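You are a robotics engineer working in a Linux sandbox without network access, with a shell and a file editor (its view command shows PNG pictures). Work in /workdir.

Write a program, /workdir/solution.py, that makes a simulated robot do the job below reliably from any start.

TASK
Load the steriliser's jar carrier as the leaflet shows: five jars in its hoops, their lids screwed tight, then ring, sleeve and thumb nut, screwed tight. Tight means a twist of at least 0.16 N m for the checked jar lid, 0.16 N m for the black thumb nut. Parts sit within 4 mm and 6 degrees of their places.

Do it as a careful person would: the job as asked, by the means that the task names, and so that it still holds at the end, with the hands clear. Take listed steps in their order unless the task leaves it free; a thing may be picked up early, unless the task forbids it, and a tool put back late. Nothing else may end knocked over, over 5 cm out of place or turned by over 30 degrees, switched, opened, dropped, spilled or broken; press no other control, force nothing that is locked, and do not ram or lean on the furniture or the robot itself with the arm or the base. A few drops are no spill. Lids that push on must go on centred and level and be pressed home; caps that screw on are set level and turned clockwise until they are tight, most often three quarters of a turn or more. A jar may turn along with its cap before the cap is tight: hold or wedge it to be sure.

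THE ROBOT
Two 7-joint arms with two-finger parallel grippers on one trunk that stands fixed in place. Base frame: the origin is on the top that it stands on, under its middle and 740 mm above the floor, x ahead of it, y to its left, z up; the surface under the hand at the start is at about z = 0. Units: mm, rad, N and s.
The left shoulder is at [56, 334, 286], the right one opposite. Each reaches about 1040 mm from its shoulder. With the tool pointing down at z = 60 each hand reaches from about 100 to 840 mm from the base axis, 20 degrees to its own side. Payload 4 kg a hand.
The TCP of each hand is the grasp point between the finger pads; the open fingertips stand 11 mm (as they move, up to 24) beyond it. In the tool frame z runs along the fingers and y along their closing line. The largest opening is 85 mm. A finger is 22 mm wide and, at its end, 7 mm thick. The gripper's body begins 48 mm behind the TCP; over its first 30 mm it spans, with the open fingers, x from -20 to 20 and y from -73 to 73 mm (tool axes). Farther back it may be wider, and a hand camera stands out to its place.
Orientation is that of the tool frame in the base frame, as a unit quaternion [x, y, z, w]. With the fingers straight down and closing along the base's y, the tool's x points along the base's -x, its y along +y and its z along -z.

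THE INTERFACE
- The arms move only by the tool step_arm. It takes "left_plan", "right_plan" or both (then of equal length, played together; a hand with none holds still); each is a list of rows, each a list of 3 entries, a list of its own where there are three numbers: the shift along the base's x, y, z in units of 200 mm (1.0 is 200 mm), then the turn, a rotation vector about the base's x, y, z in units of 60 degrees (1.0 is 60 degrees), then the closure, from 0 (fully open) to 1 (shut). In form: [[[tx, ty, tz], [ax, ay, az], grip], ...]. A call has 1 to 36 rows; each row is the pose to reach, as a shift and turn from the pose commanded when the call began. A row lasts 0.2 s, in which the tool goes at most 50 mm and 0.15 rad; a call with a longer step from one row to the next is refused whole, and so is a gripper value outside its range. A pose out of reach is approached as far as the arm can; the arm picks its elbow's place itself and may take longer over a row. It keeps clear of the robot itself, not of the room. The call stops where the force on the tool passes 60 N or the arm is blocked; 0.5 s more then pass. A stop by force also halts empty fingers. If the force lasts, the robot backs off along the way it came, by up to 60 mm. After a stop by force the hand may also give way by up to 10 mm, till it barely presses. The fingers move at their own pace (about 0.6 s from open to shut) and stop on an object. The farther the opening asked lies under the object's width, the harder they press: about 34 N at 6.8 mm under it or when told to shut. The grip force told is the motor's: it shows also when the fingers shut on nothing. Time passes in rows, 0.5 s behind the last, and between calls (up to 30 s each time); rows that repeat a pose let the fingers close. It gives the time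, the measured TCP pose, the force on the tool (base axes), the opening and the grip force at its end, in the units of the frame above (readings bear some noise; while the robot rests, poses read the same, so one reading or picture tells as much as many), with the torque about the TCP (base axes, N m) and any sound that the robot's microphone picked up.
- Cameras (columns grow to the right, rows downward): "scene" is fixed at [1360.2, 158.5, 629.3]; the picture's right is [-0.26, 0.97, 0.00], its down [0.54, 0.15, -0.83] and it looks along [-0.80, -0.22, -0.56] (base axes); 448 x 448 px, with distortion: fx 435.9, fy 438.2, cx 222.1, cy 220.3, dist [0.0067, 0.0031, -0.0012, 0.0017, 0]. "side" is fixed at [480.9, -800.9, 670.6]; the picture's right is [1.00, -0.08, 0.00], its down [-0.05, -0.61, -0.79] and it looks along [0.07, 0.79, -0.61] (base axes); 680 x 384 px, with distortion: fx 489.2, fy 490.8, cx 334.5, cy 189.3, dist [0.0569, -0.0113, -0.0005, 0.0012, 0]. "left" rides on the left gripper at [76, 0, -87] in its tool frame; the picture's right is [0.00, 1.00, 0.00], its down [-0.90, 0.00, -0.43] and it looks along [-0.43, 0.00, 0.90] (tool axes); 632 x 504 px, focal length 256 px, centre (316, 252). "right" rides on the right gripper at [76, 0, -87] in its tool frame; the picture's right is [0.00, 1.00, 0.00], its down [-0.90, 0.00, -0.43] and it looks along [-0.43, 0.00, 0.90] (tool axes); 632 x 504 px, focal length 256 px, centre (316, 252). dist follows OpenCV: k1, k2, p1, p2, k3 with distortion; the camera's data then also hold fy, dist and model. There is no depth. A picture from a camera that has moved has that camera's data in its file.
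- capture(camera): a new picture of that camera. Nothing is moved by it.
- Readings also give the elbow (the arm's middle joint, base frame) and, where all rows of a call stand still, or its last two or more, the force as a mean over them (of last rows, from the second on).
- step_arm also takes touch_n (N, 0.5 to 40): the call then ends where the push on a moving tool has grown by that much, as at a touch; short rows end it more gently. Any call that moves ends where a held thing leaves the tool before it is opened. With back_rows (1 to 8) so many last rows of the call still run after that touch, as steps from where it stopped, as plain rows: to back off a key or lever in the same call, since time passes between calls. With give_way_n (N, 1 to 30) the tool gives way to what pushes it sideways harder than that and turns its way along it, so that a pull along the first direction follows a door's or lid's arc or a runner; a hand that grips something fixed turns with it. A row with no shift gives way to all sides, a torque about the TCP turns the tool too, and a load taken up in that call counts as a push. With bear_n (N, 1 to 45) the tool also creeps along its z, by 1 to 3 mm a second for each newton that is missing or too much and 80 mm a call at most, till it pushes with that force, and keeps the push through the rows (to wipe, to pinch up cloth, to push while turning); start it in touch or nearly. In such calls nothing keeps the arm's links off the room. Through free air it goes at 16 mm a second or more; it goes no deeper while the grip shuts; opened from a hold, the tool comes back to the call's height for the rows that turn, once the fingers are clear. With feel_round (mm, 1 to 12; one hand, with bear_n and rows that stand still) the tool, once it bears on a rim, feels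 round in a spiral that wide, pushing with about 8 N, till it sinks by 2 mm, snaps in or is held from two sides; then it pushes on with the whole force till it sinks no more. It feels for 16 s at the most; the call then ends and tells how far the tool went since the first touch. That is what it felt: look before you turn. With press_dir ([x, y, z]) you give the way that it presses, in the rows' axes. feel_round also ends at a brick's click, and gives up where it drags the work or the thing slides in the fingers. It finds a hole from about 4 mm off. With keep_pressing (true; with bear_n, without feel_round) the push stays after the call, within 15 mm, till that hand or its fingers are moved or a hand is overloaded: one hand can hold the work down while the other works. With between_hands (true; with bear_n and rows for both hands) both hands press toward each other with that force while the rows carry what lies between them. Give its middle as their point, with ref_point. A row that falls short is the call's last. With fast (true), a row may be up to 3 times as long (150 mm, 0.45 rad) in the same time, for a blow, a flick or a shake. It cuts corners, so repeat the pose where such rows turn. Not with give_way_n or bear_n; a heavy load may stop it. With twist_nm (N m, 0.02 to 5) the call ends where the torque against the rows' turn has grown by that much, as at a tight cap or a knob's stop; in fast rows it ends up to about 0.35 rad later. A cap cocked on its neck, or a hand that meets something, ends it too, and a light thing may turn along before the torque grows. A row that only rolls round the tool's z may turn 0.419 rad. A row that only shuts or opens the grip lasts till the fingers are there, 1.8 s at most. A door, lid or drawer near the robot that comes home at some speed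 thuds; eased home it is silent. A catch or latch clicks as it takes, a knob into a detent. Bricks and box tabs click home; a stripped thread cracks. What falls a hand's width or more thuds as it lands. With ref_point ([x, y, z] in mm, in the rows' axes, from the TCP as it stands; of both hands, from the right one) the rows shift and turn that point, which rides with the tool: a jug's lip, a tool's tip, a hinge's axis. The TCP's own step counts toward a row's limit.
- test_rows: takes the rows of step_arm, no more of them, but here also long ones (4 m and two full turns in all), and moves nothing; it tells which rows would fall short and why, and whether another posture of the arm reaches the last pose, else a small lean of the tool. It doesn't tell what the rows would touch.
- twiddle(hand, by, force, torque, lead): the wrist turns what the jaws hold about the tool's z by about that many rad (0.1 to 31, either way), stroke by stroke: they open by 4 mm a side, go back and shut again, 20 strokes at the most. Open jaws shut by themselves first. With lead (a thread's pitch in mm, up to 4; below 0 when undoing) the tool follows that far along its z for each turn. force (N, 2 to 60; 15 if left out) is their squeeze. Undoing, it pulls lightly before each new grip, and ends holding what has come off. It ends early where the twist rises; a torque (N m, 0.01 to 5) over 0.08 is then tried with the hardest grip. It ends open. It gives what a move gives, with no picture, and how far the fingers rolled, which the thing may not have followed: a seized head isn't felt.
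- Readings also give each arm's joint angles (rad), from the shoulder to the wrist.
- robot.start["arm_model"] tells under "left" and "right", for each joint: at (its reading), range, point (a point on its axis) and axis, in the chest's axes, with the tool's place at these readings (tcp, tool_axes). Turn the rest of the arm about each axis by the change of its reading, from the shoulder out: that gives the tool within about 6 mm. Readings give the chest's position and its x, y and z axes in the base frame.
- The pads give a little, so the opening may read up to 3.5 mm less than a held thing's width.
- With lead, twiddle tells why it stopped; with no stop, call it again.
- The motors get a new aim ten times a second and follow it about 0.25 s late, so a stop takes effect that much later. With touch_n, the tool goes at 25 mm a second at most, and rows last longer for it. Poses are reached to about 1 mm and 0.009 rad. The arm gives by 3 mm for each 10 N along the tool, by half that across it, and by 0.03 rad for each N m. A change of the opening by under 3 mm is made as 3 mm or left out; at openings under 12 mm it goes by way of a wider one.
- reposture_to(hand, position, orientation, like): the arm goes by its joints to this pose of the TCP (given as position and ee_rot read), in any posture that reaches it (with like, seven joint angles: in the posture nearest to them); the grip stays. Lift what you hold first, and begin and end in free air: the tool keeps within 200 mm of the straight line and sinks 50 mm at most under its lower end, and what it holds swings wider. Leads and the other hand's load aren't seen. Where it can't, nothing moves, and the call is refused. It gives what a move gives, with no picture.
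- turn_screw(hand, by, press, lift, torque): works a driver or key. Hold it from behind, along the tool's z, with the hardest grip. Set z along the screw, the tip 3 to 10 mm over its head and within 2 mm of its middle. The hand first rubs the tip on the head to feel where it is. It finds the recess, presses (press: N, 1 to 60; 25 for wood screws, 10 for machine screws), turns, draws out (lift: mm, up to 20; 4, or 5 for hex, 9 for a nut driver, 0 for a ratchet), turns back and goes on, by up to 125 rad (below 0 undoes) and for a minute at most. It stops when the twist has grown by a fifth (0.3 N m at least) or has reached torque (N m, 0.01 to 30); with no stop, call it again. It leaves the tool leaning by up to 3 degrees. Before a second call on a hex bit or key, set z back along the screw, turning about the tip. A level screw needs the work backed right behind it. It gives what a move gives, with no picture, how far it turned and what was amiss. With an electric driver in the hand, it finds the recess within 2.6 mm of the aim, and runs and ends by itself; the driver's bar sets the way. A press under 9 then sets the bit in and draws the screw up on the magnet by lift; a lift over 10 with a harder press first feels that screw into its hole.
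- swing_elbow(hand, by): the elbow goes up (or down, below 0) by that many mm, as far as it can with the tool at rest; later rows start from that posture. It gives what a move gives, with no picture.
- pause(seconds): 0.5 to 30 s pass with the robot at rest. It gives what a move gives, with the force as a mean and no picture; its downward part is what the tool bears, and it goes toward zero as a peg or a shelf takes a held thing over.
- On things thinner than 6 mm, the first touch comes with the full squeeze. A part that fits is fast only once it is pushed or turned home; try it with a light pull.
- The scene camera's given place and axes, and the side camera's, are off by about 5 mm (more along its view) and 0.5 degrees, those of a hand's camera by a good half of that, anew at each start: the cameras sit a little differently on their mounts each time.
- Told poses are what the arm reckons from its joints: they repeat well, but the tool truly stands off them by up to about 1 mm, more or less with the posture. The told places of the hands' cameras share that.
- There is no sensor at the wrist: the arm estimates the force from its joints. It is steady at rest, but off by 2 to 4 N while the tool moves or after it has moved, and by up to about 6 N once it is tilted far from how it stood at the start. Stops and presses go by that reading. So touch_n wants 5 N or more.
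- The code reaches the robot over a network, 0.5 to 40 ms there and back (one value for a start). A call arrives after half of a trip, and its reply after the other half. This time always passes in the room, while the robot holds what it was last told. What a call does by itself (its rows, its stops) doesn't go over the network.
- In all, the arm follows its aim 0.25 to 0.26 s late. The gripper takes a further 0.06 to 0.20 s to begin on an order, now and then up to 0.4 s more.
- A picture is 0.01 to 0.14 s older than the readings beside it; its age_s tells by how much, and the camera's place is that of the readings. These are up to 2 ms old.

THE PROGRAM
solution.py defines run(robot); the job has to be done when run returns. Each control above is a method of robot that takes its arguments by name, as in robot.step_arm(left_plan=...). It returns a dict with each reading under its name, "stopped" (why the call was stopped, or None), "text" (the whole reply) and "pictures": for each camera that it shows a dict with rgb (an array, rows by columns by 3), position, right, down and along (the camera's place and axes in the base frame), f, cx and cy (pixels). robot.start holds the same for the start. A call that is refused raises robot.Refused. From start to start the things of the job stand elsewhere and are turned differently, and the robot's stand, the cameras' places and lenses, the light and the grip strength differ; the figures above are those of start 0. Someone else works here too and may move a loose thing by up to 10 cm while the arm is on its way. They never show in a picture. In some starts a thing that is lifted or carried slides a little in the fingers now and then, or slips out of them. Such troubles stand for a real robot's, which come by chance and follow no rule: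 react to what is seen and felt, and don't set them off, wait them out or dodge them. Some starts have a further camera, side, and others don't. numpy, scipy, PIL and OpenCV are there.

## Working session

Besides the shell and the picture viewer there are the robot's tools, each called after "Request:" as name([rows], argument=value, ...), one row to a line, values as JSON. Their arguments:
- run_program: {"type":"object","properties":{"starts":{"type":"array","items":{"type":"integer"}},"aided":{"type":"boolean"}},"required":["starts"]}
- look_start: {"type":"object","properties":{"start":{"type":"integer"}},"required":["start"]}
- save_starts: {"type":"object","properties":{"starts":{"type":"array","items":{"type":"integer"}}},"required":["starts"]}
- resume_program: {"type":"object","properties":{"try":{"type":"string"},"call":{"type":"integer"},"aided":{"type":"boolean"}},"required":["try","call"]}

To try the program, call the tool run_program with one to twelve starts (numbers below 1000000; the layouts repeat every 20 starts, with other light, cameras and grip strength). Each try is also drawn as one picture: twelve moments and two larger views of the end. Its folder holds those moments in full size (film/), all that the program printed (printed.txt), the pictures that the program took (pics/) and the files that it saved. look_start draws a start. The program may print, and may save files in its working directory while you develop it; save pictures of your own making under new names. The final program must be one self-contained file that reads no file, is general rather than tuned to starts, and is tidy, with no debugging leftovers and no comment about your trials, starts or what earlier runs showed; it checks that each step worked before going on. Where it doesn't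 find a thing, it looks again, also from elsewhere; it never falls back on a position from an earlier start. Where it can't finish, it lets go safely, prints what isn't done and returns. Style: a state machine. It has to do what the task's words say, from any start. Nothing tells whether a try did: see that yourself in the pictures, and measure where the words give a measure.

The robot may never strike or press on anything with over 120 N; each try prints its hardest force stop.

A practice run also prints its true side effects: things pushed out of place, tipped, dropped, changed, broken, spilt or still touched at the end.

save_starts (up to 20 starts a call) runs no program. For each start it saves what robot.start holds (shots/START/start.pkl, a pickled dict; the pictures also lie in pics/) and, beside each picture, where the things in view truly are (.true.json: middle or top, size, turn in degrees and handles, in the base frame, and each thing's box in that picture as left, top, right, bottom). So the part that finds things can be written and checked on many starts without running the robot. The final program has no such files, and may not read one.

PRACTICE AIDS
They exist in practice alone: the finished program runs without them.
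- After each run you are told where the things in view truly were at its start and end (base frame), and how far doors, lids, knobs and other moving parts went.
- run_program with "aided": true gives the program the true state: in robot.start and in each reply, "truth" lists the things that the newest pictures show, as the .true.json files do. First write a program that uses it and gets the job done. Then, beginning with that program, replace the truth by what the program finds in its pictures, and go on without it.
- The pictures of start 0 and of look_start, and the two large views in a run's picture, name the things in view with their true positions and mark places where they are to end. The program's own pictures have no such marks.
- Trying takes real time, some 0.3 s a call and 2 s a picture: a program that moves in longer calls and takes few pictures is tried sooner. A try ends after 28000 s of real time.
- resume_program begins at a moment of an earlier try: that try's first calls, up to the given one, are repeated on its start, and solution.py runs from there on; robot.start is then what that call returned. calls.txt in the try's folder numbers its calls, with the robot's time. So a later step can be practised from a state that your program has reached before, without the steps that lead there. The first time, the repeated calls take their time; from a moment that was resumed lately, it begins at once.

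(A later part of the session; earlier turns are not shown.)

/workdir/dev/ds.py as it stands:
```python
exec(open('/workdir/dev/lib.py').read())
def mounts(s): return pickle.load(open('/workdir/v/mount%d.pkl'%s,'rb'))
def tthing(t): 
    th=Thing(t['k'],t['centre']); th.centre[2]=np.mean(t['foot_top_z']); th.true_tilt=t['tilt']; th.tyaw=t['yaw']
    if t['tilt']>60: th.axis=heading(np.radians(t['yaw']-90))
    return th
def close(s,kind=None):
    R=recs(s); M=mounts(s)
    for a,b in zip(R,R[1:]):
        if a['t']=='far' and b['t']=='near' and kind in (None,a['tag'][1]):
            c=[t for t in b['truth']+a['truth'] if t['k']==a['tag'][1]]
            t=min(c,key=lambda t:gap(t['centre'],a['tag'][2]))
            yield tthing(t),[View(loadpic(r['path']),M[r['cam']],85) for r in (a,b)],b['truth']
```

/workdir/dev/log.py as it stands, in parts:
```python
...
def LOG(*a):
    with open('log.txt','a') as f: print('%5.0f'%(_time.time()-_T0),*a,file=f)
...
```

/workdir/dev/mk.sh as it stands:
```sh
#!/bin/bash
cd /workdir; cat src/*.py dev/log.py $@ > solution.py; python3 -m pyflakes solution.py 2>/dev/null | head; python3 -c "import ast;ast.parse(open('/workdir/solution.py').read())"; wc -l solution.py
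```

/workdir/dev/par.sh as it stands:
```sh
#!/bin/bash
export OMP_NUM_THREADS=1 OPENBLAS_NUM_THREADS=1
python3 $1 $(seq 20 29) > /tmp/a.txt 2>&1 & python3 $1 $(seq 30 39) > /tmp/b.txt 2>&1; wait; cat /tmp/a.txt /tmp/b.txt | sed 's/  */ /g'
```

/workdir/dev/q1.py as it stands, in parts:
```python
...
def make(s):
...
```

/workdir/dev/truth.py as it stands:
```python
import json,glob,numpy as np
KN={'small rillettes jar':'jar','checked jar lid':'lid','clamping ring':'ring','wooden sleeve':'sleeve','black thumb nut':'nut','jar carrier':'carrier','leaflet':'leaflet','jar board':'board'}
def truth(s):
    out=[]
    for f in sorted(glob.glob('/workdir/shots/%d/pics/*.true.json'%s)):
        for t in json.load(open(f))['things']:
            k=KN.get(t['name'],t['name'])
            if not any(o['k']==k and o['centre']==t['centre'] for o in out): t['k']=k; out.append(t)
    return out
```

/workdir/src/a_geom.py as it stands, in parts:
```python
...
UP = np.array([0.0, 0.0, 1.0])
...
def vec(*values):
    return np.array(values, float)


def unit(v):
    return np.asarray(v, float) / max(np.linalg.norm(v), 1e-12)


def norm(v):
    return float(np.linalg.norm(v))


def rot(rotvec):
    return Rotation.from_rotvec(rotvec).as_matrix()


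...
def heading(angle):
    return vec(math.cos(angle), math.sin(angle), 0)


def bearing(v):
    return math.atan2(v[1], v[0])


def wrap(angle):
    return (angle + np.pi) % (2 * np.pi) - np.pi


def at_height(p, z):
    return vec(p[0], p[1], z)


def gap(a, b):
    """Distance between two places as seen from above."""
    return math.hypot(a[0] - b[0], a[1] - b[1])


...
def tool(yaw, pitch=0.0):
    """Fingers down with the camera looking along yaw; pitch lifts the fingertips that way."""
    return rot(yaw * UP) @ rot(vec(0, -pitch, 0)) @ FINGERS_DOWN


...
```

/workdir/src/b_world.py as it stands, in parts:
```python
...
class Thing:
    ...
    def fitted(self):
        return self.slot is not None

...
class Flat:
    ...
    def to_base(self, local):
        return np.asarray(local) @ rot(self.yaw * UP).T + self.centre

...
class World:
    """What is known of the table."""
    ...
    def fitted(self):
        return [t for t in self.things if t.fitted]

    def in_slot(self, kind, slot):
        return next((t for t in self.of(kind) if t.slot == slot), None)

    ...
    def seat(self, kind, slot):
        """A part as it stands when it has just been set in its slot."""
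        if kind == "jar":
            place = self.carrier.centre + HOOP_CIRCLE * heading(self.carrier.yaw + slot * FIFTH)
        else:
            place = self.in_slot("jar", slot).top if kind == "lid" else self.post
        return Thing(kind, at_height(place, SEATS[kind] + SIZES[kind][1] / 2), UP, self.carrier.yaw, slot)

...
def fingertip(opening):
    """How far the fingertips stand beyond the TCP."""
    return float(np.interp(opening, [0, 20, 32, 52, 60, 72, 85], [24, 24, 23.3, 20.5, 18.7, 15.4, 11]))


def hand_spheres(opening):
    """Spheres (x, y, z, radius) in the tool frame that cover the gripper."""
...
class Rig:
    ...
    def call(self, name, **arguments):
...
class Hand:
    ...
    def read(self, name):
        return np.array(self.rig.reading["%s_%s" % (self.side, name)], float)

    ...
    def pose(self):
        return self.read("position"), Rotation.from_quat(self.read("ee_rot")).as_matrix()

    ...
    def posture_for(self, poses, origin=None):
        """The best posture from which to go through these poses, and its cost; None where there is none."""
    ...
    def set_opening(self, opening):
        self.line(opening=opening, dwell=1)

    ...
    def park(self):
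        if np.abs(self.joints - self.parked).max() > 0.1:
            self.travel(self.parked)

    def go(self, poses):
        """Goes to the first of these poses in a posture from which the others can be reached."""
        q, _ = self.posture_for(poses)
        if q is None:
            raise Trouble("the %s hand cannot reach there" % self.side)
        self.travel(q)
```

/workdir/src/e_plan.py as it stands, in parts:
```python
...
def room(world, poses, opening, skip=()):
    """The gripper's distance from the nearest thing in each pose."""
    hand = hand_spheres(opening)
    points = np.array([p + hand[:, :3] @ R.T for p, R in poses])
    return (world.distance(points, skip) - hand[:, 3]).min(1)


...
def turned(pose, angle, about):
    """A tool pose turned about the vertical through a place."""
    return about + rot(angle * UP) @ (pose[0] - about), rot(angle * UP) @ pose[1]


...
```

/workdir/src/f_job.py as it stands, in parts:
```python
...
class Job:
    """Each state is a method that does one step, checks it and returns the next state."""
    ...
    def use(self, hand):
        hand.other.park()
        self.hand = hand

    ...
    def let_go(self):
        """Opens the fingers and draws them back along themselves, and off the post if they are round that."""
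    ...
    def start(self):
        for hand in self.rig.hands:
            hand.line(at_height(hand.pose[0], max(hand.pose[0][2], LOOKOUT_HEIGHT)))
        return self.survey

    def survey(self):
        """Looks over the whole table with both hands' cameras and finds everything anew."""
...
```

```bash
cd /workdir && cat > dev/h1.py <<'E'
exec(open('/workdir/dev/q1.py').read().split("if __name__")[0])
def hold_pose(P,az,e,up=True,r0=-1):
    R=tool(az+np.pi,np.pi/2-e)
    if not up: R=R@rot(np.pi*UP)
    low=at_height(P,50.5)+r0*heading(az)   # lower tip corner
    x=R[:,0] if up else -R[:,0]
    if x[2]<0: x=-x
    return low+11*x-R[:,2]*fingertip(54),R
for s in map(int,sys.argv[1:]):
    s%=20; w,rig=make(s)
    w.things=[t for t in w.things if t.kind not in('jar','lid')]
    for k in range(5): w.things.append(w.seat('jar',k))
    for k in range(5): l=w.seat('lid',k); l.centre[2]=83; w.things.append(l)
    line='%2d c(%.0f,%.0f) b%.0f:'%(s,*w.carrier.centre[:2],np.degrees(w.board.yaw))
    for k in range(5):
        jar=w.in_slot('jar',k); rad=bearing(jar.centre-w.carrier.centre); line+='\n    %4.0f'%np.degrees(rad)
        for e in (10,20,30):
            line+=' e%d'%e
            for H in rig.hands:
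                ok=[]
                for d in range(-80,81,10):
                    p,R=hold_pose(jar.centre,rad+np.radians(d),np.radians(e))
                    poses=[(p-70*R[:,2]+UP*10,R),(p,R)]
                    if room(w,poses,64,[jar]).min()<1.5: continue
                    if H.posture_for(poses)[0] is not None: ok.append(d)
                line+=' %s%s'%(H.side[0],'%d..%d'%(ok[0],ok[-1]) if ok else '-')
    print(line,flush=True)
E
python3 -c "
exec(open('/workdir/dev/q1.py').read().split('if __name__')[0]); print(tool(np.pi,np.pi/2-0.2).round(2))"; time dev/par.sh dev/h1.py
```

```text
[[ 0.2  -0.   -0.98]
 [-0.   -1.    0.  ]
 [-0.98  0.   -0.2 ]]
 0 c(463,-11) b45:
 135 e10 l- r- e20 l- r- e30 l- r-
 -153 e10 l- r- e20 l- r- e30 l-20..30 r-
 -81 e10 l- r- e20 l- r- e30 l- r-30..40
 -9 e10 l- r- e20 l- r- e30 l- r-40..-40
 63 e10 l- r- e20 l- r- e30 l-20..30 r-
 1 c(534,60) b45:
 135 e10 l- r- e20 l- r- e30 l- r-
 -153 e10 l- r- e20 l- r- e30 l-20..40 r-20..40
 -81 e10 l- r- e20 l- r- e30 l- r-40..30
 -9 e10 l- r- e20 l- r- e30 l- r-
 63 e10 l- r- e20 l- r- e30 l-10..40 r-
 2 c(497,-46) b91:
 -179 e10 l- r- e20 l- r- e30 l- r-
 -107 e10 l- r- e20 l- r- e30 l-40..-30 r-10..40
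 -35 e10 l- r- e20 l- r- e30 l- r-40..-20
 37 e10 l- r- e20 l- r- e30 l10..40 r-
 109 e10 l- r- e20 l- r- e30 l-30..10 r20..20
 3 c(502,23) b44:
 134 e10 l- r- e20 l- r- e30 l- r-
 -154 e10 l- r- e20 l- r- e30 l-30..30 r-30..-20
 -82 e10 l- r- e20 l- r- e30 l- r-40..40
 -10 e10 l- r- e20 l- r- e30 l- r-40..-40
 62 e10 l- r- e20 l- r- e30 l0..20 r-
 4 c(463,-11) b45:
 135 e10 l- r- e20 l- r- e30 l- r-
 -153 e10 l- r- e20 l- r- e30 l-40..0 r-40..-40
 -81 e10 l- r- e20 l- r- e30 l- r-30..40
 -9 e10 l- r- e20 l- r- e30 l- r-40..-40
 63 e10 l- r- e20 l- r- e30 l-20..30 r-
 5 c(431,-47) b46:
 136 e10 l- r- e20 l- r- e30 l-40..-40 r-
 -152 e10 l- r- e20 l- r- e30 l-20..-10 r-
 -80 e10 l- r- e20 l- r- e30 l- r-30..40
 -8 e10 l- r- e20 l- r- e30 l- r-40..-30
 64 e10 l- r- e20 l- r- e30 l-20..40 r-
 6 c(485,-130) b90:
 180 e10 l- r- e20 l- r- e30 l- r-
 -108 e10 l- r- e20 l- r- e30 l- r-10..40
 -36 e10 l- r- e20 l- r- e30 l- r-40..-20
 36 e10 l- r- e20 l- r- e30 l20..40 r-
 108 e10 l- r- e20 l- r- e30 l-40..10 r-
 7 c(463,-10) b45:
 135 e10 l- r- e20 l- r- e30 l- r-
 -153 e10 l- r- e20 l- r- e30 l-20..30 r-
 -81 e10 l- r- e20 l- r- e30 l- r-30..40
 -9 e10 l- r- e20 l- r- e30 l- r-40..-40
 63 e10 l- r- e20 l- r- e30 l-20..30 r-
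 8 c(463,-10) b45:
 135 e10 l- r- e20 l- r- e30 l- r-
 -153 e10 l- r- e20 l- r- e30 l-20..30 r-
 -81 e10 l- r- e20 l- r- e30 l- r-30..40
 -9 e10 l- r- e20 l- r- e30 l- r-40..-40
 63 e10 l- r- e20 l- r- e30 l-20..20 r-
 9 c(506,-103) b135:
 -135 e10 l- r- e20 l- r- e30 l- r-
 -63 e10 l- r- e20 l- r- e30 l- r-30..10
 9 e10 l- r- e20 l- r- e30 l- r-
 81 e10 l- r- e20 l- r- e30 l-40..40 r-
 153 e10 l- r- e20 l- r- e30 l-40..20 r-30..20
10 c(463,-10) b45:
 135 e10 l- r- e20 l- r- e30 l- r-
 -153 e10 l- r- e20 l- r- e30 l-20..30 r-
 -81 e10 l- r- e20 l- r- e30 l- r-30..40
 -9 e10 l- r- e20 l- r- e30 l- r-40..-40
 63 e10 l- r- e20 l- r- e30 l-10..30 r-
11 c(463,-11) b45:
 135 e10 l- r- e20 l- r- e30 l- r-
 -153 e10 l- r- e20 l- r- e30 l-40..0 r-40..-40
 -81 e10 l- r- e20 l- r- e30 l- r-30..40
 -9 e10 l- r- e20 l- r- e30 l- r-40..-40
 63 e10 l- r- e20 l- r- e30 l-20..30 r-
12 c(485,-130) b90:
 180 e10 l- r- e20 l- r- e30 l- r-
 -108 e10 l- r- e20 l- r- e30 l- r-10..40
 -36 e10 l- r- e20 l- r- e30 l- r-40..-20
 36 e10 l- r- e20 l- r- e30 l20..40 r-
 108 e10 l- r- e20 l- r- e30 l-40..10 r10..30
13 c(485,-30) b90:
 180 e10 l- r- e20 l- r- e30 l- r-
 -108 e10 l- r- e20 l- r- e30 l- r0..40
 -36 e10 l- r- e20 l- r- e30 l- r-40..-10
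 36 e10 l- r- e20 l- r- e30 l10..40 r-
 108 e10 l- r- e20 l- r- e30 l-30..0 r30..40
14 c(463,-10) b45:
 135 e10 l- r- e20 l- r- e30 l-40..-40 r-
 -153 e10 l- r- e20 l- r- e30 l-20..0 r-
 -81 e10 l- r- e20 l- r- e30 l- r-30..40
 -9 e10 l- r- e20 l- r- e30 l- r-40..-40
 63 e10 l- r- e20 l- r- e30 l-10..40 r-
15 c(487,-123) b90:
 180 e10 l- r- e20 l- r- e30 l- r-
 -108 e10 l- r- e20 l- r- e30 l- r-10..40
 -36 e10 l- r- e20 l- r- e30 l- r-40..-20
 36 e10 l- r- e20 l- r- e30 l20..40 r-
 108 e10 l- r- e20 l- r- e30 l-30..10 r-
16 c(463,-10) b45:
 135 e10 l- r- e20 l- r- e30 l- r-
 -153 e10 l- r- e20 l- r- e30 l-40..30 r-40..-40
 -81 e10 l- r- e20 l- r- e30 l- r-30..40
 -9 e10 l- r- e20 l- r- e30 l- r-40..-40
 63 e10 l- r- e20 l- r- e30 l-20..30 r-
17 c(522,23) b45:
 -47 e10 l- r- e20 l- r- e30 l- r-40..-10
 25 e10 l- r- e20 l- r- e30 l40..40 r-
 97 e10 l- r- e20 l- r- e30 l-40..20 r-
 169 e10 l- r- e20 l- r- e30 l20..40 r20..30
 -119 e10 l- r- e20 l- r- e30 l-40..-10 r0..40
18 c(428,25) b45:
 135 e10 l- r- e20 l- r- e30 l- r-
 -153 e10 l- r- e20 l- r- e30 l-10..0 r-
 -81 e10 l- r- e20 l- r- e30 l- r-30..40
 -9 e10 l- r- e20 l- r- e30 l- r-40..-30
 63 e10 l- r- e20 l- r- e30 l-20..30 r-
19 c(463,-10) b45:
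 135 e10 l- r- e20 l- r- e30 l40..40 r40..40
 -153 e10 l- r- e20 l- r- e30 l-40..0 r-40..-40
 -81 e10 l- r- e20 l- r- e30 l- r-30..40
 -9 e10 l- r- e20 l- r- e30 l- r-40..-40
 63 e10 l- r- e20 l- r- e30 l-20..30 r-
real	0m3.947s
user	0m7.498s
sys	0m0.147s
```

```bash
cd /workdir && cat > dev/rel.py <<'E'
import json,sys,math
for d in sys.argv[1:]:
    R=json.load(open('runs/%s/rec.json'%d)); print(d); first={}
    hist={}
    for r in R:
        J=[t for t in r['truth'] if t['k']=='jar' and t['foot_top_z'][0]>17 and t['foot_top_z'][0]<23]
        for l in [t for t in r['truth'] if t['k']=='lid' and t['foot_top_z'][0]>70]:
            if not J: continue
            j=min(J,key=lambda j:math.dist(j['centre'][:2],l['centre'][:2]))
            if math.dist(j['centre'][:2],l['centre'][:2])>8: continue
            key=next((k for k in hist if math.dist(k,j['centre'][:2])<15),tuple(j['centre'][:2]))
            rel=l['yaw']-j['yaw']; first.setdefault(key,rel); v=(rel-first[key]+10)%360-370; v=0 if v<-355 else v
            h=hist.setdefault(key,[]); e='%d(z%d)'%(v,l['foot_top_z'][0])
            if not h or abs(h[-1][0]-v)>1.5: h.append((v,e))
    for k,h in hist.items(): print('  ',k,*[e for _,e in h])
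E
python3 dev/rel.py 024_start2 024_start4 024_start5
```

```text
024_start2
   (431.0, -46.0) 0(z90) -210(z78)
   (475.0, 18.0) 0(z95) -205(z78) -207(z78)
   (550.0, -5.0) 0(z96) -206(z78)
   (550.0, -82.0) 0(z103) -268(z78)
   (479.0, -108.0) 0(z91) -60(z80) -266(z78)
024_start4
   (405.0, -40.0) 0(z95) -271(z78)
   (474.0, -75.0) 0(z95) -207(z78)
   (417.0, 36.0) 0(z97) -200(z78)
   (494.0, 48.0) 0(z95) -206(z78)
   (529.0, -21.0) 0(z97) -205(z78)
024_start5
   (373.0, -77.0) 0(z96) -210(z78)
   (442.0, -112.0) 0(z97) -216(z78)
   (385.0, -1.0) 0(z96) -209(z78)
   (498.0, -55.0) 0(z98) -211(z78)
   (461.0, 12.0) 0(z98) -208(z78)
```

```bash
cd /workdir && grep -hE "twist_nm': 0\.(1|15|2|25)\}" runs/008_start0/log.txt | sed -E 's/.*Tz (\S+).*twist_nm.: ([0-9.]+)\}(.{0,40}).*/\1 \2 \3/' | tr '\n' ';'; echo
cat > dev/y1.py <<'E'

def hold_pose(P,az,e,r0=-2):
    R=tool(az+np.pi,np.pi/2-e)@rot(np.pi*UP)
    if R[2,0]<0: R=R@rot(np.pi*UP)
    return at_height(P,50.5)+r0*heading(az)+11*R[:,0]-R[:,2]*fingertip(54),R
def run(robot):
    j=Job(robot); _JOB.append(j); j.start(); j.survey(); w=j.world; L,Rh=j.rig.hands
    slot=min(range(5),key=lambda k:abs(wrap(bearing(w.seat('jar',k).centre-w.carrier.centre)+1.6)))
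    World.free_slots=lambda self,kind:[slot] if kind in('jar','lid') and self.in_slot(kind,slot) is None else [] if kind in('jar','lid') else [0]
    j.searches=3; st=j.choose
    def TR(H):
        j.rig.call('capture',camera=H.side); P=w.in_slot('jar',slot).centre
        l,a=(min([t for t in _TRUTH if t['k']==k],key=lambda t:gap(t['centre'],P)) for k in('lid','jar'))
        return l['yaw']-a['yaw'],a['yaw'],vec(*l['centre'])
    while st.__name__!='tighten_lid':
        if st.__name__=='screw_lid': r0=TR(j.hand)[0]
        try: st=st()
        except Trouble as e: st=j.recover
    rel=lambda:(lambda t:((t[0]-r0)%360-360,t[1]))(TR(L))
    j.let_go(); j.hand.park(); j.use(L); lid=j.thing; P=TR(L)[2] if 0 else lid.centre
    az=bearing(P-w.carrier.centre)+0.3; yaw=az+np.pi
    hp,hR=hold_pose(P,az,np.radians(14))
    L.set_opening(62); L.go([(at_height(P,z),tool(yaw+t)) for z,t in((200,0),(100,0),(100,.45),(100,-.45))])
    P=TR(L)[2]; hp,hR=hold_pose(P,az,np.radians(14))
    Rh.set_opening(64); Rh.go([(hp-150*hR[:,2]+UP*30,hR),(hp,hR)]); Rh.line(hp-50*hR[:,2]+UP*4); Rh.line(hp,pace=8,touch_n=10)
    LOG('RES screwed',rel()); zg=80.3+fingertip(52)
    def grab(y):
        Rh.line(opening=46,dwell=1,twist_nm=2); L.line(at_height(P,120),opening=62,dwell=1,twist_nm=2); L.line(R=tool(y),turn=.4); L.line(at_height(P,zg),pace=8,touch_n=10); L.line(opening=44,dwell=1,twist_nm=2)
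    def release():
        L.line(opening=62,dwell=1,twist_nm=2); L.line(at_height(P,120),twist_nm=2); Rh.line(opening=64,dwell=1,twist_nm=2)
    def reset(to=-190):
        for _ in range(3):
            d=np.radians(to-rel()[0])
            if abs(d)<0.06: break
            d=np.clip(d,-.6,.6); grab(yaw-d/2); L.line(R=tool(yaw+d/2),turn=.1,twist_nm=2); release()
        return rel()
    reset(-186)
    for T in .1,.13,.16,.2,.25,.3:
        grab(yaw+.2); r=j.rig.call('twiddle',hand='left',by=0.4,torque=T,force=60); L.aim,L.asked=L.pose,L.opening; LOG('RES twiddle',T,rel(),r['stopped'])
    for k in range(3):
        grab(yaw+.2); a=L.twist,Rh.twist; L.line(R=tool(yaw-.2),turn=.05,twist_nm=2); b=L.twist,Rh.twist; L.line(opening=62,dwell=1,twist_nm=2); LOG('RES slip',rel(),a,b,(L.twist,Rh.twist))
    release(); reset(-186)
    for T in .15,.2,.25,.3,.35:
        grab(yaw+.25); s=L.line(R=tool(yaw-.25),turn=.03,twist_nm=T); b=L.twist,Rh.twist; L.line(opening=62,dwell=1,twist_nm=2); LOG('RES stop',T,s,rel(),'diff %.2f %.2f'%(b[0]-L.twist,b[1]-Rh.twist))
    release()
    way=-(UP+0.2*unit(at_height(P-L.chain.shoulder,0)))
    def press(ops,N,ang):
        L.line(at_height(P,119),tool(yaw+ang/2),opening=ops[0],dwell=1); idle=L.push
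        L.line(at_height(P,105),pace=3,touch_n=6); z,f=L.pose[0][2],L.push
        L.line(at_height(P,z)+14*way,pace=5,twist_nm=2); give=np.clip(14/(L.push-f+2),.4,.7)
        L.line(L.aim[0]+(N+idle-L.push)*give*way,opening=ops[1],pace=5,twist_nm=2); s='F%.0f w%.0f'%(L.push-idle,L.opening)
        for k,op in enumerate(ops[2:]):
            L.line(R=tool(yaw+ang/2-ang*(k+1)/len(ops[2:])),opening=op,turn=.1,twist_nm=.9)
        s+='>F%.0f w%.0f dz%.1f T%.2f'%(L.push-idle,L.opening,L.pose[0][2]-z,L.twist)
        while L.line(at_height(P,119),pace=12,twist_nm=2) and L.pose[0][2]<117: pass
        return s
    for rep in range(2):
      for ops,N,ang,n in (((32,32,32),37,.35,2),((32,32,32),44,.14,4),((38,35,32,29,26),44,.5,2),((0,0,0),50,.6,2),((20,20,20),46,.45,2),((32,32,32),28,.5,2),((30,27,24,21,18,15),50,.6,2)):
        try:
            out=[reset()]
            for k in range(n): out+=[press(ops,N,ang),rel()]
            LOG('RES',ops,N,ang,*out)
        except Trouble as e: LOG('RES trouble',e)
E
dev/mk.sh dev/y1.py
cat > /tmp/t.py <<'E'
exec(open('/workdir/dev/q1.py').read().split("if __name__")[0])
exec(open('/workdir/dev/y1.py').read().split('def run')[0])
for s in 2,4,5:
    w,rig=make(s); L,Rh=rig.hands
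    slot=min(range(5),key=lambda k:abs(wrap(bearing(w.seat('jar',k).centre-w.carrier.centre)+1.6))); P=w.seat('jar',slot).centre
    az=bearing(P-w.carrier.centre)+0.3; hp,hR=hold_pose(P,az,np.radians(14)); yaw=az+np.pi
    poses=[(hp-150*hR[:,2]+UP*30,hR),(hp,hR)]
    print(s,np.degrees(az),hp,hR.round(2).tolist(),room(w,poses,64,['carrier']),Rh.posture_for(poses)[1],L.posture_for([(at_height(P,z),tool(yaw+t)) for z,t in((200,0),(100,0),(100,.45),(100,-.45))])[1])
E
python3 /tmp/t.py
```

```text
-0.02 0.1 ;-0.03 0.15 ;0.04 0.2 ;-0.08 0.25 ;-0.07 0.1  stopped in row 9 (right hand): the torq;-0.03 0.15 ;-0.11 0.2 ;-0.13 0.25 ;-0.1 0.1  stopped in row 4 (right hand): the torq;-0.2 0.15  stopped in row 10 (right hand): the tor;
2084 solution.py
2 -89.81126614607534 [ 477.75 -123.91   66.02] [[-0.0, 1.0, -0.0], [0.24, 0.0, 0.97], [0.97, 0.0, -0.24]] [ 33.74 -22.96] 5.797412961934919 4.3822265123193
4 -63.811266146075326 [479.85 -89.46  66.02] [[-0.11, 0.9, -0.43], [0.22, 0.44, 0.87], [0.97, 0.0, -0.24]] [ 39.38 -12.1 ] 5.680428585479888 3.5948096945611887
5 -62.81126614607531 [ 449.22 -125.16   66.02] [[-0.11, 0.89, -0.44], [0.22, 0.46, 0.86], [0.97, 0.0, -0.24]] [70.16 20.53] 5.70643397850323 3.307949814906405
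```

```bash
cd /workdir && python3 - <<'E'
s=open('dev/y1.py').read()
s=s.replace("    az=bearing(P-w.carrier.centre)+0.3; yaw=az+np.pi\n","""    def good(az):
        p,R=hold_pose(P,az,np.radians(14)); ps=[(p-150*R[:,2]+UP*30,R),(p-75*R[:,2]+UP*5,R),(p,R)]
        return min(room(w,ps,64,['carrier']+w.fitted()).min(),20)-Rh.posture_for(ps)[1]
    az=max(bearing(P-w.carrier.centre)+np.arange(-.6,.61,.1),key=good); yaw=az+np.pi; LOG('RES az',az,good(az))
""")
open('dev/y1.py','w').write(s)
E
dev/mk.sh dev/y1.py
```

```text
2087 solution.py
```

Request:
run_program(starts=[2,4], aided=true)

```text
start 2: the program ran to its end; ended at 876 s after 634 calls; force stops 0; side effects: none; picture: runs/025_start2/film.png
truly, at the start (base frame, mm): jar carrier middle [497.0, -46.0, 92.0], turned 91.0 degrees; small rillettes jar middle [501.0, -232.0, 45.0], turned -100.0 degrees; small rillettes jar middle [698.0, -251.0, 45.0], turned -104.0 degrees; small rillettes jar middle [687.0, -343.0, 45.0], turned -146.0 degrees; small rillettes jar middle [541.0, -355.0, 45.0], turned -153.0 degrees; small rillettes jar middle [672.0, -166.0, 45.0], turned -97.0 degrees; clamping ring middle [527.0, 161.0, 23.0], turned 91.0 degrees; wooden sleeve middle [451.0, 264.0, 32.0], turned -75.0 degrees; checked jar lid middle [650.0, -72.0, 17.0], turned -16.0 degrees; checked jar lid middle [665.0, 3.0, 17.0], turned 91.0 degrees; checked jar lid middle [664.0, 88.0, 17.0], turned 91.0 degrees; checked jar lid middle [662.0, 173.0, 17.0], turned 91.0 degrees; checked jar lid middle [685.0, 346.0, 5.0], turned 111.0 degrees; black thumb nut middle [614.0, 359.0, 9.0], turned 176.0 degrees; jar board middle [532.0, -45.0, 13.0], turned 91.0 degrees; leaflet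 middle [211.0, 17.0, 133.0], turned 82.0 degrees
truly, at the end (base frame, mm): jar carrier middle [497.0, -46.0, 92.0], turned 91.0 degrees; small rillettes jar middle [477.0, -109.0, 53.0], turned 93.0 degrees; small rillettes jar middle [699.0, -252.0, 45.0], turned -104.0 degrees; small rillettes jar middle [688.0, -343.0, 45.0], turned -146.0 degrees; small rillettes jar middle [542.0, -355.0, 45.0], turned -153.0 degrees; small rillettes jar middle [673.0, -166.0, 45.0], turned -96.0 degrees; clamping ring middle [527.0, 160.0, 23.0], turned 91.0 degrees; wooden sleeve middle [451.0, 264.0, 32.0], turned -75.0 degrees; checked jar lid middle [651.0, -73.0, 17.0], turned -15.0 degrees; checked jar lid middle [477.0, -109.0, 83.0], turned -15.0 degrees; checked jar lid middle [664.0, 88.0, 17.0], turned 91.0 degrees; checked jar lid middle [662.0, 173.0, 17.0], turned 91.0 degrees; checked jar lid middle [685.0, 346.0, 5.0], turned 111.0 degrees; black thumb nut middle [614.0, 359.0, 9.0], turned 176.0 degrees; jar board middle [532.0, -45.0, 13.0], turned 91.0 degrees; leaflet middle [211.0, 17.0, 133.0], turned 82.0 degrees

start 4: the program ran to its end; ended at 856 s after 663 calls; force stops 0; side effects: none; picture: runs/025_start4/film.png
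truly, at the start (base frame, mm): jar carrier middle [463.0, -11.0, 92.0], turned 45.0 degrees; small rillettes jar middle [331.0, -325.0, 45.0], turned 69.0 degrees; small rillettes jar middle [413.0, -284.0, 45.0], turned -54.0 degrees; small rillettes jar middle [489.0, -201.0, 45.0], turned 34.0 degrees; small rillettes jar middle [274.0, -228.0, 45.0], turned -51.0 degrees; small rillettes jar middle [281.0, -128.0, 45.0], turned 136.0 degrees; clamping ring middle [633.0, 110.0, 23.0], turned 45.0 degrees; wooden sleeve middle [779.0, 206.0, 20.0], turned 64.0 degrees; checked jar lid middle [555.0, -159.0, 17.0], turned 45.0 degrees; checked jar lid middle [615.0, -99.0, 17.0], turned 45.0 degrees; checked jar lid middle [681.0, -66.0, 17.0], turned -122.0 degrees; checked jar lid middle [752.0, 8.0, 17.0], turned -33.0 degrees; checked jar lid middle [680.0, 308.0, 5.0], turned 138.0 degrees; black thumb nut middle [795.0, 96.0, 21.0], turned 130.0 degrees; leaflet middle [242.0, 193.0, 133.0], turned 44.0 degrees; jar board middle [488.0, -35.0, 13.0], turned 45.0 degrees
truly, at the end (base frame, mm): jar carrier middle [464.0, -11.0, 92.0], turned 45.0 degrees; small rillettes jar middle [332.0, -326.0, 45.0], turned 69.0 degrees; small rillettes jar middle [414.0, -285.0, 45.0], turned -54.0 degrees; small rillettes jar middle [475.0, -75.0, 53.0], turned -152.0 degrees; small rillettes jar middle [275.0, -228.0, 45.0], turned -51.0 degrees; small rillettes jar middle [281.0, -128.0, 45.0], turned 136.0 degrees; clamping ring middle [634.0, 110.0, 23.0], turned 45.0 degrees; wooden sleeve middle [779.0, 206.0, 20.0], turned 64.0 degrees; checked jar lid middle [475.0, -75.0, 83.0], turned 4.0 degrees; checked jar lid middle [616.0, -99.0, 17.0], turned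 45.0 degrees; checked jar lid middle [682.0, -66.0, 17.0], turned -122.0 degrees; checked jar lid middle [753.0, 8.0, 17.0], turned -33.0 degrees; checked jar lid middle [680.0, 308.0, 5.0], turned 138.0 degrees; black thumb nut middle [795.0, 96.0, 21.0], turned 130.0 degrees; jar board middle [489.0, -36.0, 13.0], turned 45.0 degrees; leaflet middle [242.0, 193.0, 133.0], turned 44.0 degrees
truly, parts that move: nutcracker lever turns from 0 (shut) to 77 (open) degrees: 0 at the start, 0 to 0 on the way, 0 at the end
```

```bash
cd /workdir; for s in 2 4; do echo == $s; grep -hE "RES|TROUB|CRASH" runs/025_start$s/log.txt | sed -E 's/^ *[0-9]+ RES //; s/\.0([,)])/\1/g; s/the twist at the wrist rose to the torque asked for/STOP/' | cut -c1-330; done
```

```text
== 2
az -2.0624495289518636 16.794717024516746
screwed (-189, 173)
twiddle 0.1 (-199, 173) STOP
twiddle 0.13 (-204, 173) STOP
twiddle 0.16 (-209, 173) STOP
twiddle 0.2 (-213, 173) STOP
twiddle 0.25 (-216, 173) STOP
twiddle 0.3 (-217, 173) STOP
slip (-217, 173) (0.07, 0.11) (0.64, -0.36) (-0.01, 0.14)
slip (-217, 173) (0.25, 0.21) (0.58, -0.28) (0.01, 0.3)
slip (-217, 173) (0.16, 0.13) (0.61, -0.42) (0.06, 0.2)
stop 0.15 True (-207, 172) diff -0.05 -0.10
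stop 0.2 True (-209, 172) diff -0.19 0.20
stop 0.25 True (-211, 171) diff -0.07 0.05
stop 0.3 True (-217, 171) diff 0.01 0.01
stop 0.35 True (-216, 170) diff -0.07 0.11
(32, 32, 32) 37 0.35 (-190, 170) F35 w29>F31 w30 dz-1.4 T0.07 (-201, 170) F36 w37>F30 w32 dz-2.9 T0.08 (-203, 169)
(32, 32, 32) 44 0.14 (-190, 168) F44 w30>F43 w30 dz-0.5 T0.18 (-198, 168) F40 w37>F32 w39 dz-8.6 T0.13 (-198, 167) F43 w30>F43 w30 dz-1.2 T0.30 (-204, 167) F44 w32>F28 w42 dz-8.7 T0.23 (-205, 165)
trouble the left hand did not get where it was sent (None)
(0, 0, 0) 50 0.6 (-192, 158) F48 w0>F48 w0 dz-0.7 T0.23 (-201, 157) F48 w0>F49 w0 dz-0.8 T0.25 (-203, 155)
(20, 20, 20) 46 0.45 (-190, 155) F44 w12>F34 w24 dz-4.9 T0.07 (-199, 155) F44 w18>F37 w27 dz-5.4 T0.03 (-202, 155)
(32, 32, 32) 28 0.5 (-190, 154) F28 w30>F23 w31 dz-1.3 T0.01 (-200, 152) F28 w35>F20 w36 dz-5.7 T0.07 (-201, 152)
(30, 27, 24, 21, 18, 15) 50 0.6 (-190, 151) F45 w27>F13 w64 dz-25.5 T0.32 (-199, 148) F49 w27>F17 w62 dz-23.7 T0.32 (-202, 139)
trouble the left hand did not get where it was sent (None)
(32, 32, 32) 44 0.14 (-190, 139) F42 w32>F45 w32 dz-1.0 T0.19 (-198, 139) F38 w32>F26 w40 dz-10.1 T0.10 (-200, 139) F44 w30>F43 w30 dz-0.9 T0.29 (-205, 137) F38 w38>F29 w41 dz-10.0 T0.06 (-204, 136)
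(38, 35, 32, 29, 26) 44 0.5 (-191, 136) F43 w40>F29 w39 dz-8.7 T0.16 (-200, 131) F44 w42>F30 w39 dz-8.5 T0.22 (-204, 128)
(0, 0, 0) 50 0.6 (-190, 127) F46 w0>F45 w0 dz-0.9 T0.27 (-201, 126) F48 w0>F45 w0 dz-0.6 T0.16 (-202, 123)
(20, 20, 20) 46 0.45 (-190, 122) F43 w12>F36 w25 dz-5.0 T0.14 (-197, 122) F45 w19>F41 w20 dz-1.5 T0.17 (-203, 119)
(32, 32, 32) 28 0.5 (-191, 119) F28 w34>F25 w29 dz-0.6 T0.27 (-200, 113) F29 w32>F25 w36 dz-3.4 T0.11 (-201, 112)
(30, 27, 24, 21, 18, 15) 50 0.6 (-190, 112) F3 w25>F3 w12 dz0.6 T0.11 (-192, 101) F50 w27>F15 w64 dz-25.6 T0.18 (-196, 93)
== 4
az -1.2132829125329425 14.371606821512039
screwed (-191, -34)
twiddle 0.1 (-196, -33) STOP
twiddle 0.13 (-201, -33) STOP
twiddle 0.16 (-206, -33) STOP
twiddle 0.2 (-211, -33) STOP
twiddle 0.25 (-216, -33) STOP
twiddle 0.3 (-216, -33) STOP
slip (-216, -33) (-0.17, -0.48) (0.2, -0.66) (-0.13, -0.32)
slip (-216, -33) (-0.03, -0.23) (0.11, -0.42) (-0.12, -0.24)
slip (-216, -33) (-0.02, -0.17) (0.06, -0.46) (-0.2, -0.32)
stop 0.15 True (-203, -34) diff -0.10 0.20
stop 0.2 True (-206, -34) diff -0.01 -0.01
stop 0.25 True (-212, -35) diff -0.07 0.06
stop 0.3 True (-213, -35) diff 0.07 0.27
stop 0.35 True (-215, -36) diff 0.03 -0.02
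(32, 32, 32) 37 0.35 (-191, -36) F36 w31>F36 w30 dz-0.6 T0.17 (-205, -37) F36 w31>F33 w30 dz-0.2 T0.06 (-204, -51)
(32, 32, 32) 44 0.14 (-191, -50) F43 w30>F42 w30 dz-0.5 T0.01 (-197, -52) F43 w31>F40 w31 dz-0.6 T-0.03 (-201, -55) F39 w33>F25 w40 dz-9.3 T-0.13 (-201, -56) F32 w38>F28 w40 dz-9.9 T-0.05 (-202, -56)
(38, 35, 32, 29, 26) 44 0.5 (-191, -57) F43 w34>F33 w33 dz-5.7 T-0.09 (-196, -58) F28 w42>F28 w43 dz-10.8 T0.07 (-197, -58)
(0, 0, 0) 50 0.6 (-191, -58) F47 w0>F46 w0 dz-1.1 T0.00 (-198, -60) F47 w0>F48 w0 dz-0.9 T0.11 (-200, -61)
(20, 20, 20) 46 0.45 (-190, -61) F44 w21>F44 w21 dz-1.1 T-0.04 (-204, -62) F41 w20>F36 w23 dz-4.0 T0.12 (-203, -63)
(32, 32, 32) 28 0.5 (-191, -62) F28 w31>F25 w30 dz-0.7 T0.02 (-202, -71) F27 w30>F25 w30 dz-0.4 T-0.13 (-202, -89)
(30, 27, 24, 21, 18, 15) 50 0.6 (-190, -88) F47 w25>F45 w20 dz-3.2 T0.03 (-199, -88) F46 w26>F42 w18 dz-2.4 T-0.06 (-204, -89)
(32, 32, 32) 37 0.35 (-192, -89) F33 w42>F25 w37 dz-7.7 T-0.14 (-197, -89) F36 w33>F38 w31 dz-0.9 T0.00 (-206, -91)
(32, 32, 32) 44 0.14 (-190, -91) F43 w31>F45 w31 dz-0.8 T0.01 (-196, -93) F33 w39>F30 w41 dz-10.3 T-0.08 (-197, -92) F33 w42>F33 w41 dz-10.0 T-0.03 (-196, -92) F44 w31>F44 w31 dz-0.5 T-0.03 (-200, -95)
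(38, 35, 32, 29, 26) 44 0.5 (-191, -95) F36 w40>F35 w34 dz-6.4 T-0.02 (-196, -98) F32 w42>F29 w44 dz-11.4 T-0.04 (-201, -112)
(0, 0, 0) 50 0.6 (-191, -111) F48 w0>F50 w0 dz-0.8 T0.01 (-199, -114) F47 w0>F47 w0 dz-0.7 T0.14 (-200, -115)
(20, 20, 20) 46 0.45 (-189, -115) F46 w19>F44 w18 dz-0.6 T0.05 (-203, -117) F44 w19>F42 w18 dz-0.5 T-0.17 (-204, -122)
(32, 32, 32) 28 0.5 (-190, -121) F29 w33>F23 w28 dz-1.1 T-0.28 (-200, -127) F27 w30>F24 w30 dz-0.6 T-0.08 (-200, -150)
(30, 27, 24, 21, 18, 15) 50 0.6 (-191, -149) F49 w26>F44 w18 dz-2.7 T-0.02 (-200, -149) F38 w34>F44 w19 dz-2.7 T-0.01 (-199, -152)
```

```bash
cd /workdir && ls runs/025_start4/film runs/025_start4/pics | head -40 | tr '\n' ' '; python3 - <<'E'
from PIL import Image
import glob
f=sorted(glob.glob('runs/025_start4/film/*.png'))[5]; a=Image.open(f); print(a.size)
P=sorted(glob.glob('runs/024_start4/pics/*.png')); print([p.split('/')[-1] for p in P[:30]])
b=Image.open(P[21])
a=a.crop((110,60,340,290)).resize((600,600),Image.LANCZOS); b=b.crop((110,100,520,440)).resize((724,600),Image.LANCZOS)
m=Image.new('RGB',(1324,600)); m.paste(a,(0,0)); m.paste(b,(600,0)); m.save('v/a.png')
E
```

```text
runs/025_start4/film: 00_0s.png 01_39s.png 02_84s.png 03_112s.png 04_158s.png 05_199s.png 06_295s.png 07_367s.png 08_504s.png 09_622s.png 10_808s.png 11_856s.png  runs/025_start4/pics: 000_left.json 000_left.png 000_right.json 000_right.png 000_scene.json 000_scene.png 000_side.json 000_side.png 007_right.json 007_right.png 010_right.json 010_right.png 012_right.json 012_right.png 017_left.json 017_left.png 020_left.json 020_left.png 022_left.json 022_left.png 027_left.json 027_left.png 030_left.json 030_left.png 033_left.json (640, 400)
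['000_left.png', '000_right.png', '000_scene.png', '000_side.png', '007_right.png', '010_right.png', '012_right.png', '017_left.png', '020_left.png', '022_left.png', '027_left.png', '030_left.png', '033_left.png', '037_right.png', '040_right.png', '043_right.png', '047_right.png', '049_right.png', '053_right.png', '055_right.png', '062_right.png', '070_right.png', '072_right.png', '077_right.png', '079_right.png', '084_right.png', '091_right.png', '093_right.png', '098_right.png', '100_right.png']
```

View /workdir/v/a.png

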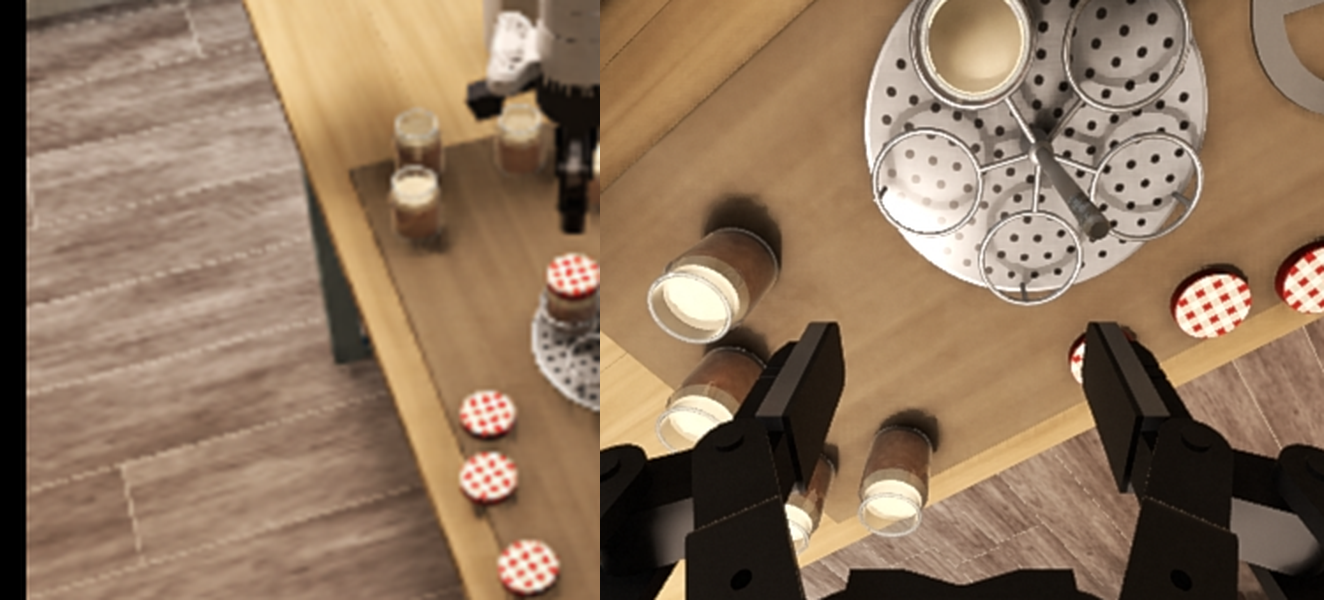

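```bash
cd /workdir && ls v | tr '\n' ' ' | cut -c1-600; python3 - <<'E'
exec(open('/workdir/dev/q1.py').read().split("if __name__")[0])
import glob,json
from PIL import Image
best=[]
w,rig=make(4)
c=w.leaflet.to_base(np.array([(-210,38,265),(210,38,265),(210,-95,3),(-210,-95,3)],float))
for f in glob.glob('runs/024_start4/pics/*t.json')+glob.glob('runs/025_start4/pics/*t.json')+glob.glob('runs/024_start4/pics/000_s*.json'):
    j=json.load(open(f)); A=np.array([j[k] for k in('right','down','along')]); l=(c-np.array(j['position']))@A.T
    if l[:,2].min()<30: continue
    uv=l[:,:2]/l[:,2:]*j['f']+(j['cx'],j['cy']); W,H=2*j['cx'],2*j['cy']
    ins=cv2.intersectConvexConvex(uv.astype(np.float32),np.float32([(0,0),(W,0),(W,H*.7),(0,H*.7)]))[0]; a=cv2.contourArea(uv.astype(np.float32))
    best.append((ins*(ins/a)**4,f,uv))
best.sort(key=lambda b:-b[0]); out=[]
for _,f,uv in best[:2]:
    im=np.array(Image.open(f[:-4]+'png').convert('RGB')); out.append(cv2.warpPerspective(im,cv2.getPerspectiveTransform(uv.astype(np.float32),np.float32([(0,0),(700,0),(700,490),(0,490)])),(700,490),flags=cv2.INTER_CUBIC))
Image.fromarray(np.hstack(out)).save('v/a.png')
E
```

```text
a.png acc_20.pkl acc_21.pkl acc_22.pkl acc_23.pkl acc_24.pkl acc_25.pkl acc_26.pkl acc_27.pkl acc_28.pkl acc_29.pkl acc_30.pkl acc_31.pkl acc_32.pkl acc_33.pkl acc_34.pkl acc_35.pkl acc_36.pkl acc_37.pkl acc_38.pkl acc_39.pkl b.png holes.pkl jar.png l.txt lid.png m.png map.png mount20.pkl mount21.pkl mount22.pkl mount23.pkl mount24.pkl mount25.pkl mount26.pkl mount27.pkl mount28.pkl mount29.pkl mount30.pkl mount31.pkl mount32.pkl mount33.pkl mount34.pkl mount35.pkl mount36.pkl mount37.pkl mount38.pkl mount39.pkl nut.png poses_20.pkl poses_21.pkl poses_22.pkl poses_23.pkl poses_24.pkl poses_25.
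```

View /workdir/v/a.png

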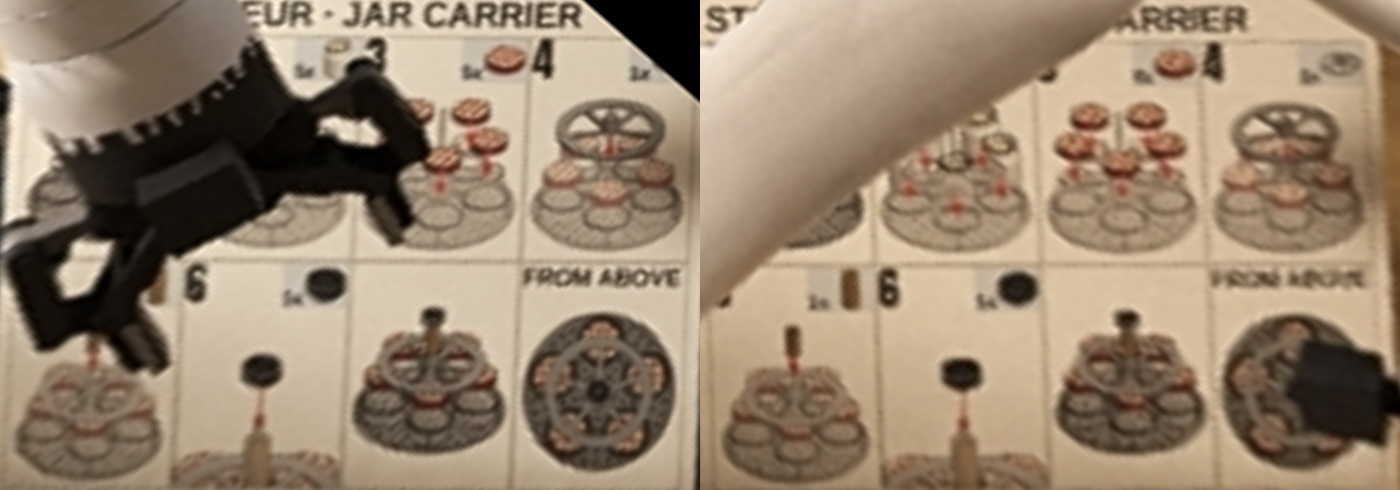

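```bash
cd /workdir && cat > dev/h2.py <<'E'
exec(open('/workdir/dev/q1.py').read().split("if __name__")[0])
from scipy.spatial import cKDTree
def dense(op):
    y,tip=op/2,fingertip(op); S=hand_spheres(op); S=S[S[:,3]>0]
    P=[]
    for back in np.arange(0,38.1,2):
        o=np.interp(back,[0,10,24,38],[7,12,13,14])
        for x in np.arange(-11,11.1,2):
            for out in np.linspace(0,o,5): P+=[(x,y+out,tip-back,0),(x,-y-out,tip-back,0)]
    return np.array(P),S
def place(S,pose): return pose[0]+S[:,:3]@pose[1].T
def hh(a,opa,b,opb):
    (Pa,Sa),(Pb,Sb)=D[opa],D[opb]; pa,sa,pb,sb=place(Pa,a),place(Sa,a),place(Pb,b),place(Sb,b)
    ta,tb=cKDTree(pa),cKDTree(pb)
    return ta.query(pb)[0].min(),min((ta.query(sb)[0]-Sb[:,3]).min(),(tb.query(sa)[0]-Sa[:,3]).min(),(np.linalg.norm(sa[:,None]-sb,axis=-1)-Sa[:,3:]-Sb[:,3]).min())
D={o:dense(o) for o in(52,54,62,64)}
def holder(P,az,e,up,bite=6):
    R=tool(az+np.pi,np.pi/2-e); x=R[:,0]*np.sign(R[2,0])
    if (R[2,0]>0)!=up: R=R@rot(np.pi*UP)
    r0=22*math.sin(e)-bite
    return at_height(P,50)+r0*heading(az)+11*x-R[:,2]*fingertip(54),R
def twister(P,az,lam,away,turn=0,off=0):
    R=tool(az,lam)
    x=R[:,0]*np.sign(R[:,0]@heading(az))
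    if (R[:,0]@heading(az)<0)!=away: R=R@rot(np.pi*UP)
    return turned((at_height(P,80.5)-off*x-R[:,2]*fingertip(52),R),turn,P)
if __name__=='__main__':
  O=np.zeros(3)
  for e in 14,20,25,30,35,40,45,50:
    for up in True,False:
        s='e%d %s:'%(e,'up' if up else 'dn')
        for lam in 0,10,20,30:
            best=None
            for away in True,False:
                c=[hh(holder(O,0,np.radians(e),up),54,twister(O,0,np.radians(lam),away,np.radians(t),4),52) for t in(0,10,18)]
                if best is None or c[1][1]>best[0][1][1]: best=c,away
            c,away=best; s+='  l%d%s f%.1f/%.1f/%.1f b%.0f/%.0f'%(lam,'A' if away else 'T',c[0][0],c[1][0],c[2][0],c[1][1],c[2][1])
        print(s)
E
python3 dev/h2.py
```

```text
e14 up:  l0A f5.8/4.5/3.5 b19/15  l10A f7.0/5.7/4.7 b19/15  l20A f6.6/4.7/3.3 b19/16  l30A f5.0/2.1/0.9 b20/16
e14 dn:  l0A f5.8/4.5/3.5 b19/15  l10A f7.0/5.7/4.7 b19/15  l20A f6.6/4.7/3.3 b19/16  l30A f5.0/2.1/0.9 b20/16
e20 up:  l0A f4.8/3.1/1.7 b11/12  l10A f6.0/4.3/2.9 b18/14  l20A f7.2/5.2/3.5 b18/14  l30A f5.6/2.7/1.1 b19/15
e20 dn:  l0A f4.8/3.1/1.7 b17/13  l10A f6.0/4.3/2.9 b18/14  l20A f7.2/5.2/3.5 b18/14  l30A f5.6/2.7/1.1 b19/15
e25 up:  l0A f4.1/2.1/0.9 b-0/1  l10A f5.3/3.1/1.5 b17/12  l20A f6.5/4.2/2.4 b17/13  l30A f6.2/3.3/1.4 b18/14
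e25 dn:  l0A f4.1/2.1/0.9 b15/11  l10A f5.3/3.1/1.5 b17/12  l20A f6.5/4.2/2.4 b17/13  l30A f6.2/3.3/1.4 b18/14
e30 up:  l0A f3.6/1.1/0.5 b-11/-9  l10A f4.6/2.0/0.5 b9/9  l20A f5.7/3.1/1.2 b16/12  l30A f6.9/4.1/1.8 b16/13
e30 dn:  l0A f3.6/1.1/0.5 b14/9  l10A f4.6/2.0/0.5 b15/10  l20A f5.7/3.1/1.2 b16/12  l30A f6.9/4.1/1.8 b16/13
e35 up:  l0T f2.8/0.7/0.2 b-11/-10  l10A f3.9/1.3/0.4 b-2/-2  l20A f5.0/2.1/0.6 b15/10  l30A f6.3/3.2/1.0 b15/11
e35 dn:  l0A f2.8/0.7/0.2 b12/7  l10A f3.9/1.3/0.4 b13/8  l20A f5.0/2.1/0.6 b15/10  l30A f6.3/3.2/1.0 b15/11
e40 up:  l0T f2.2/0.2/0.6 b-19/-19  l10A f3.2/0.7/0.4 b-14/-14  l20A f4.2/1.0/0.6 b7/6  l30A f5.4/2.1/0.5 b14/10
e40 dn:  l0A f2.2/0.2/0.6 b7/4  l10A f3.2/0.7/0.4 b11/6  l20A f4.2/1.0/0.6 b13/8  l30A f5.4/2.1/0.5 b14/10
e45 up:  l0T f1.4/0.6/0.2 b-21/-22  l10T f2.4/0.5/0.5 b-14/-13  l20A f3.5/1.0/0.6 b-5/-5  l30A f4.6/1.1/0.5 b12/8
e45 dn:  l0A f1.4/0.6/0.2 b-1/0  l10A f2.4/0.5/0.5 b9/4  l20A f3.5/1.0/0.6 b11/6  l30A f4.6/1.1/0.5 b12/8
e50 up:  l0A f1.1/0.3/0.3 b-21/-22  l10T f1.5/0.2/0.4 b-22/-22  l20T f2.5/0.5/0.2 b-15/-14  l30A f3.7/0.6/0.5 b4/4
e50 dn:  l0A f1.1/0.3/0.3 b-12/-11  l10A f1.5/0.2/0.4 b7/1  l20A f2.5/0.5/0.2 b9/4  l30A f3.7/0.6/0.5 b10/6
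```

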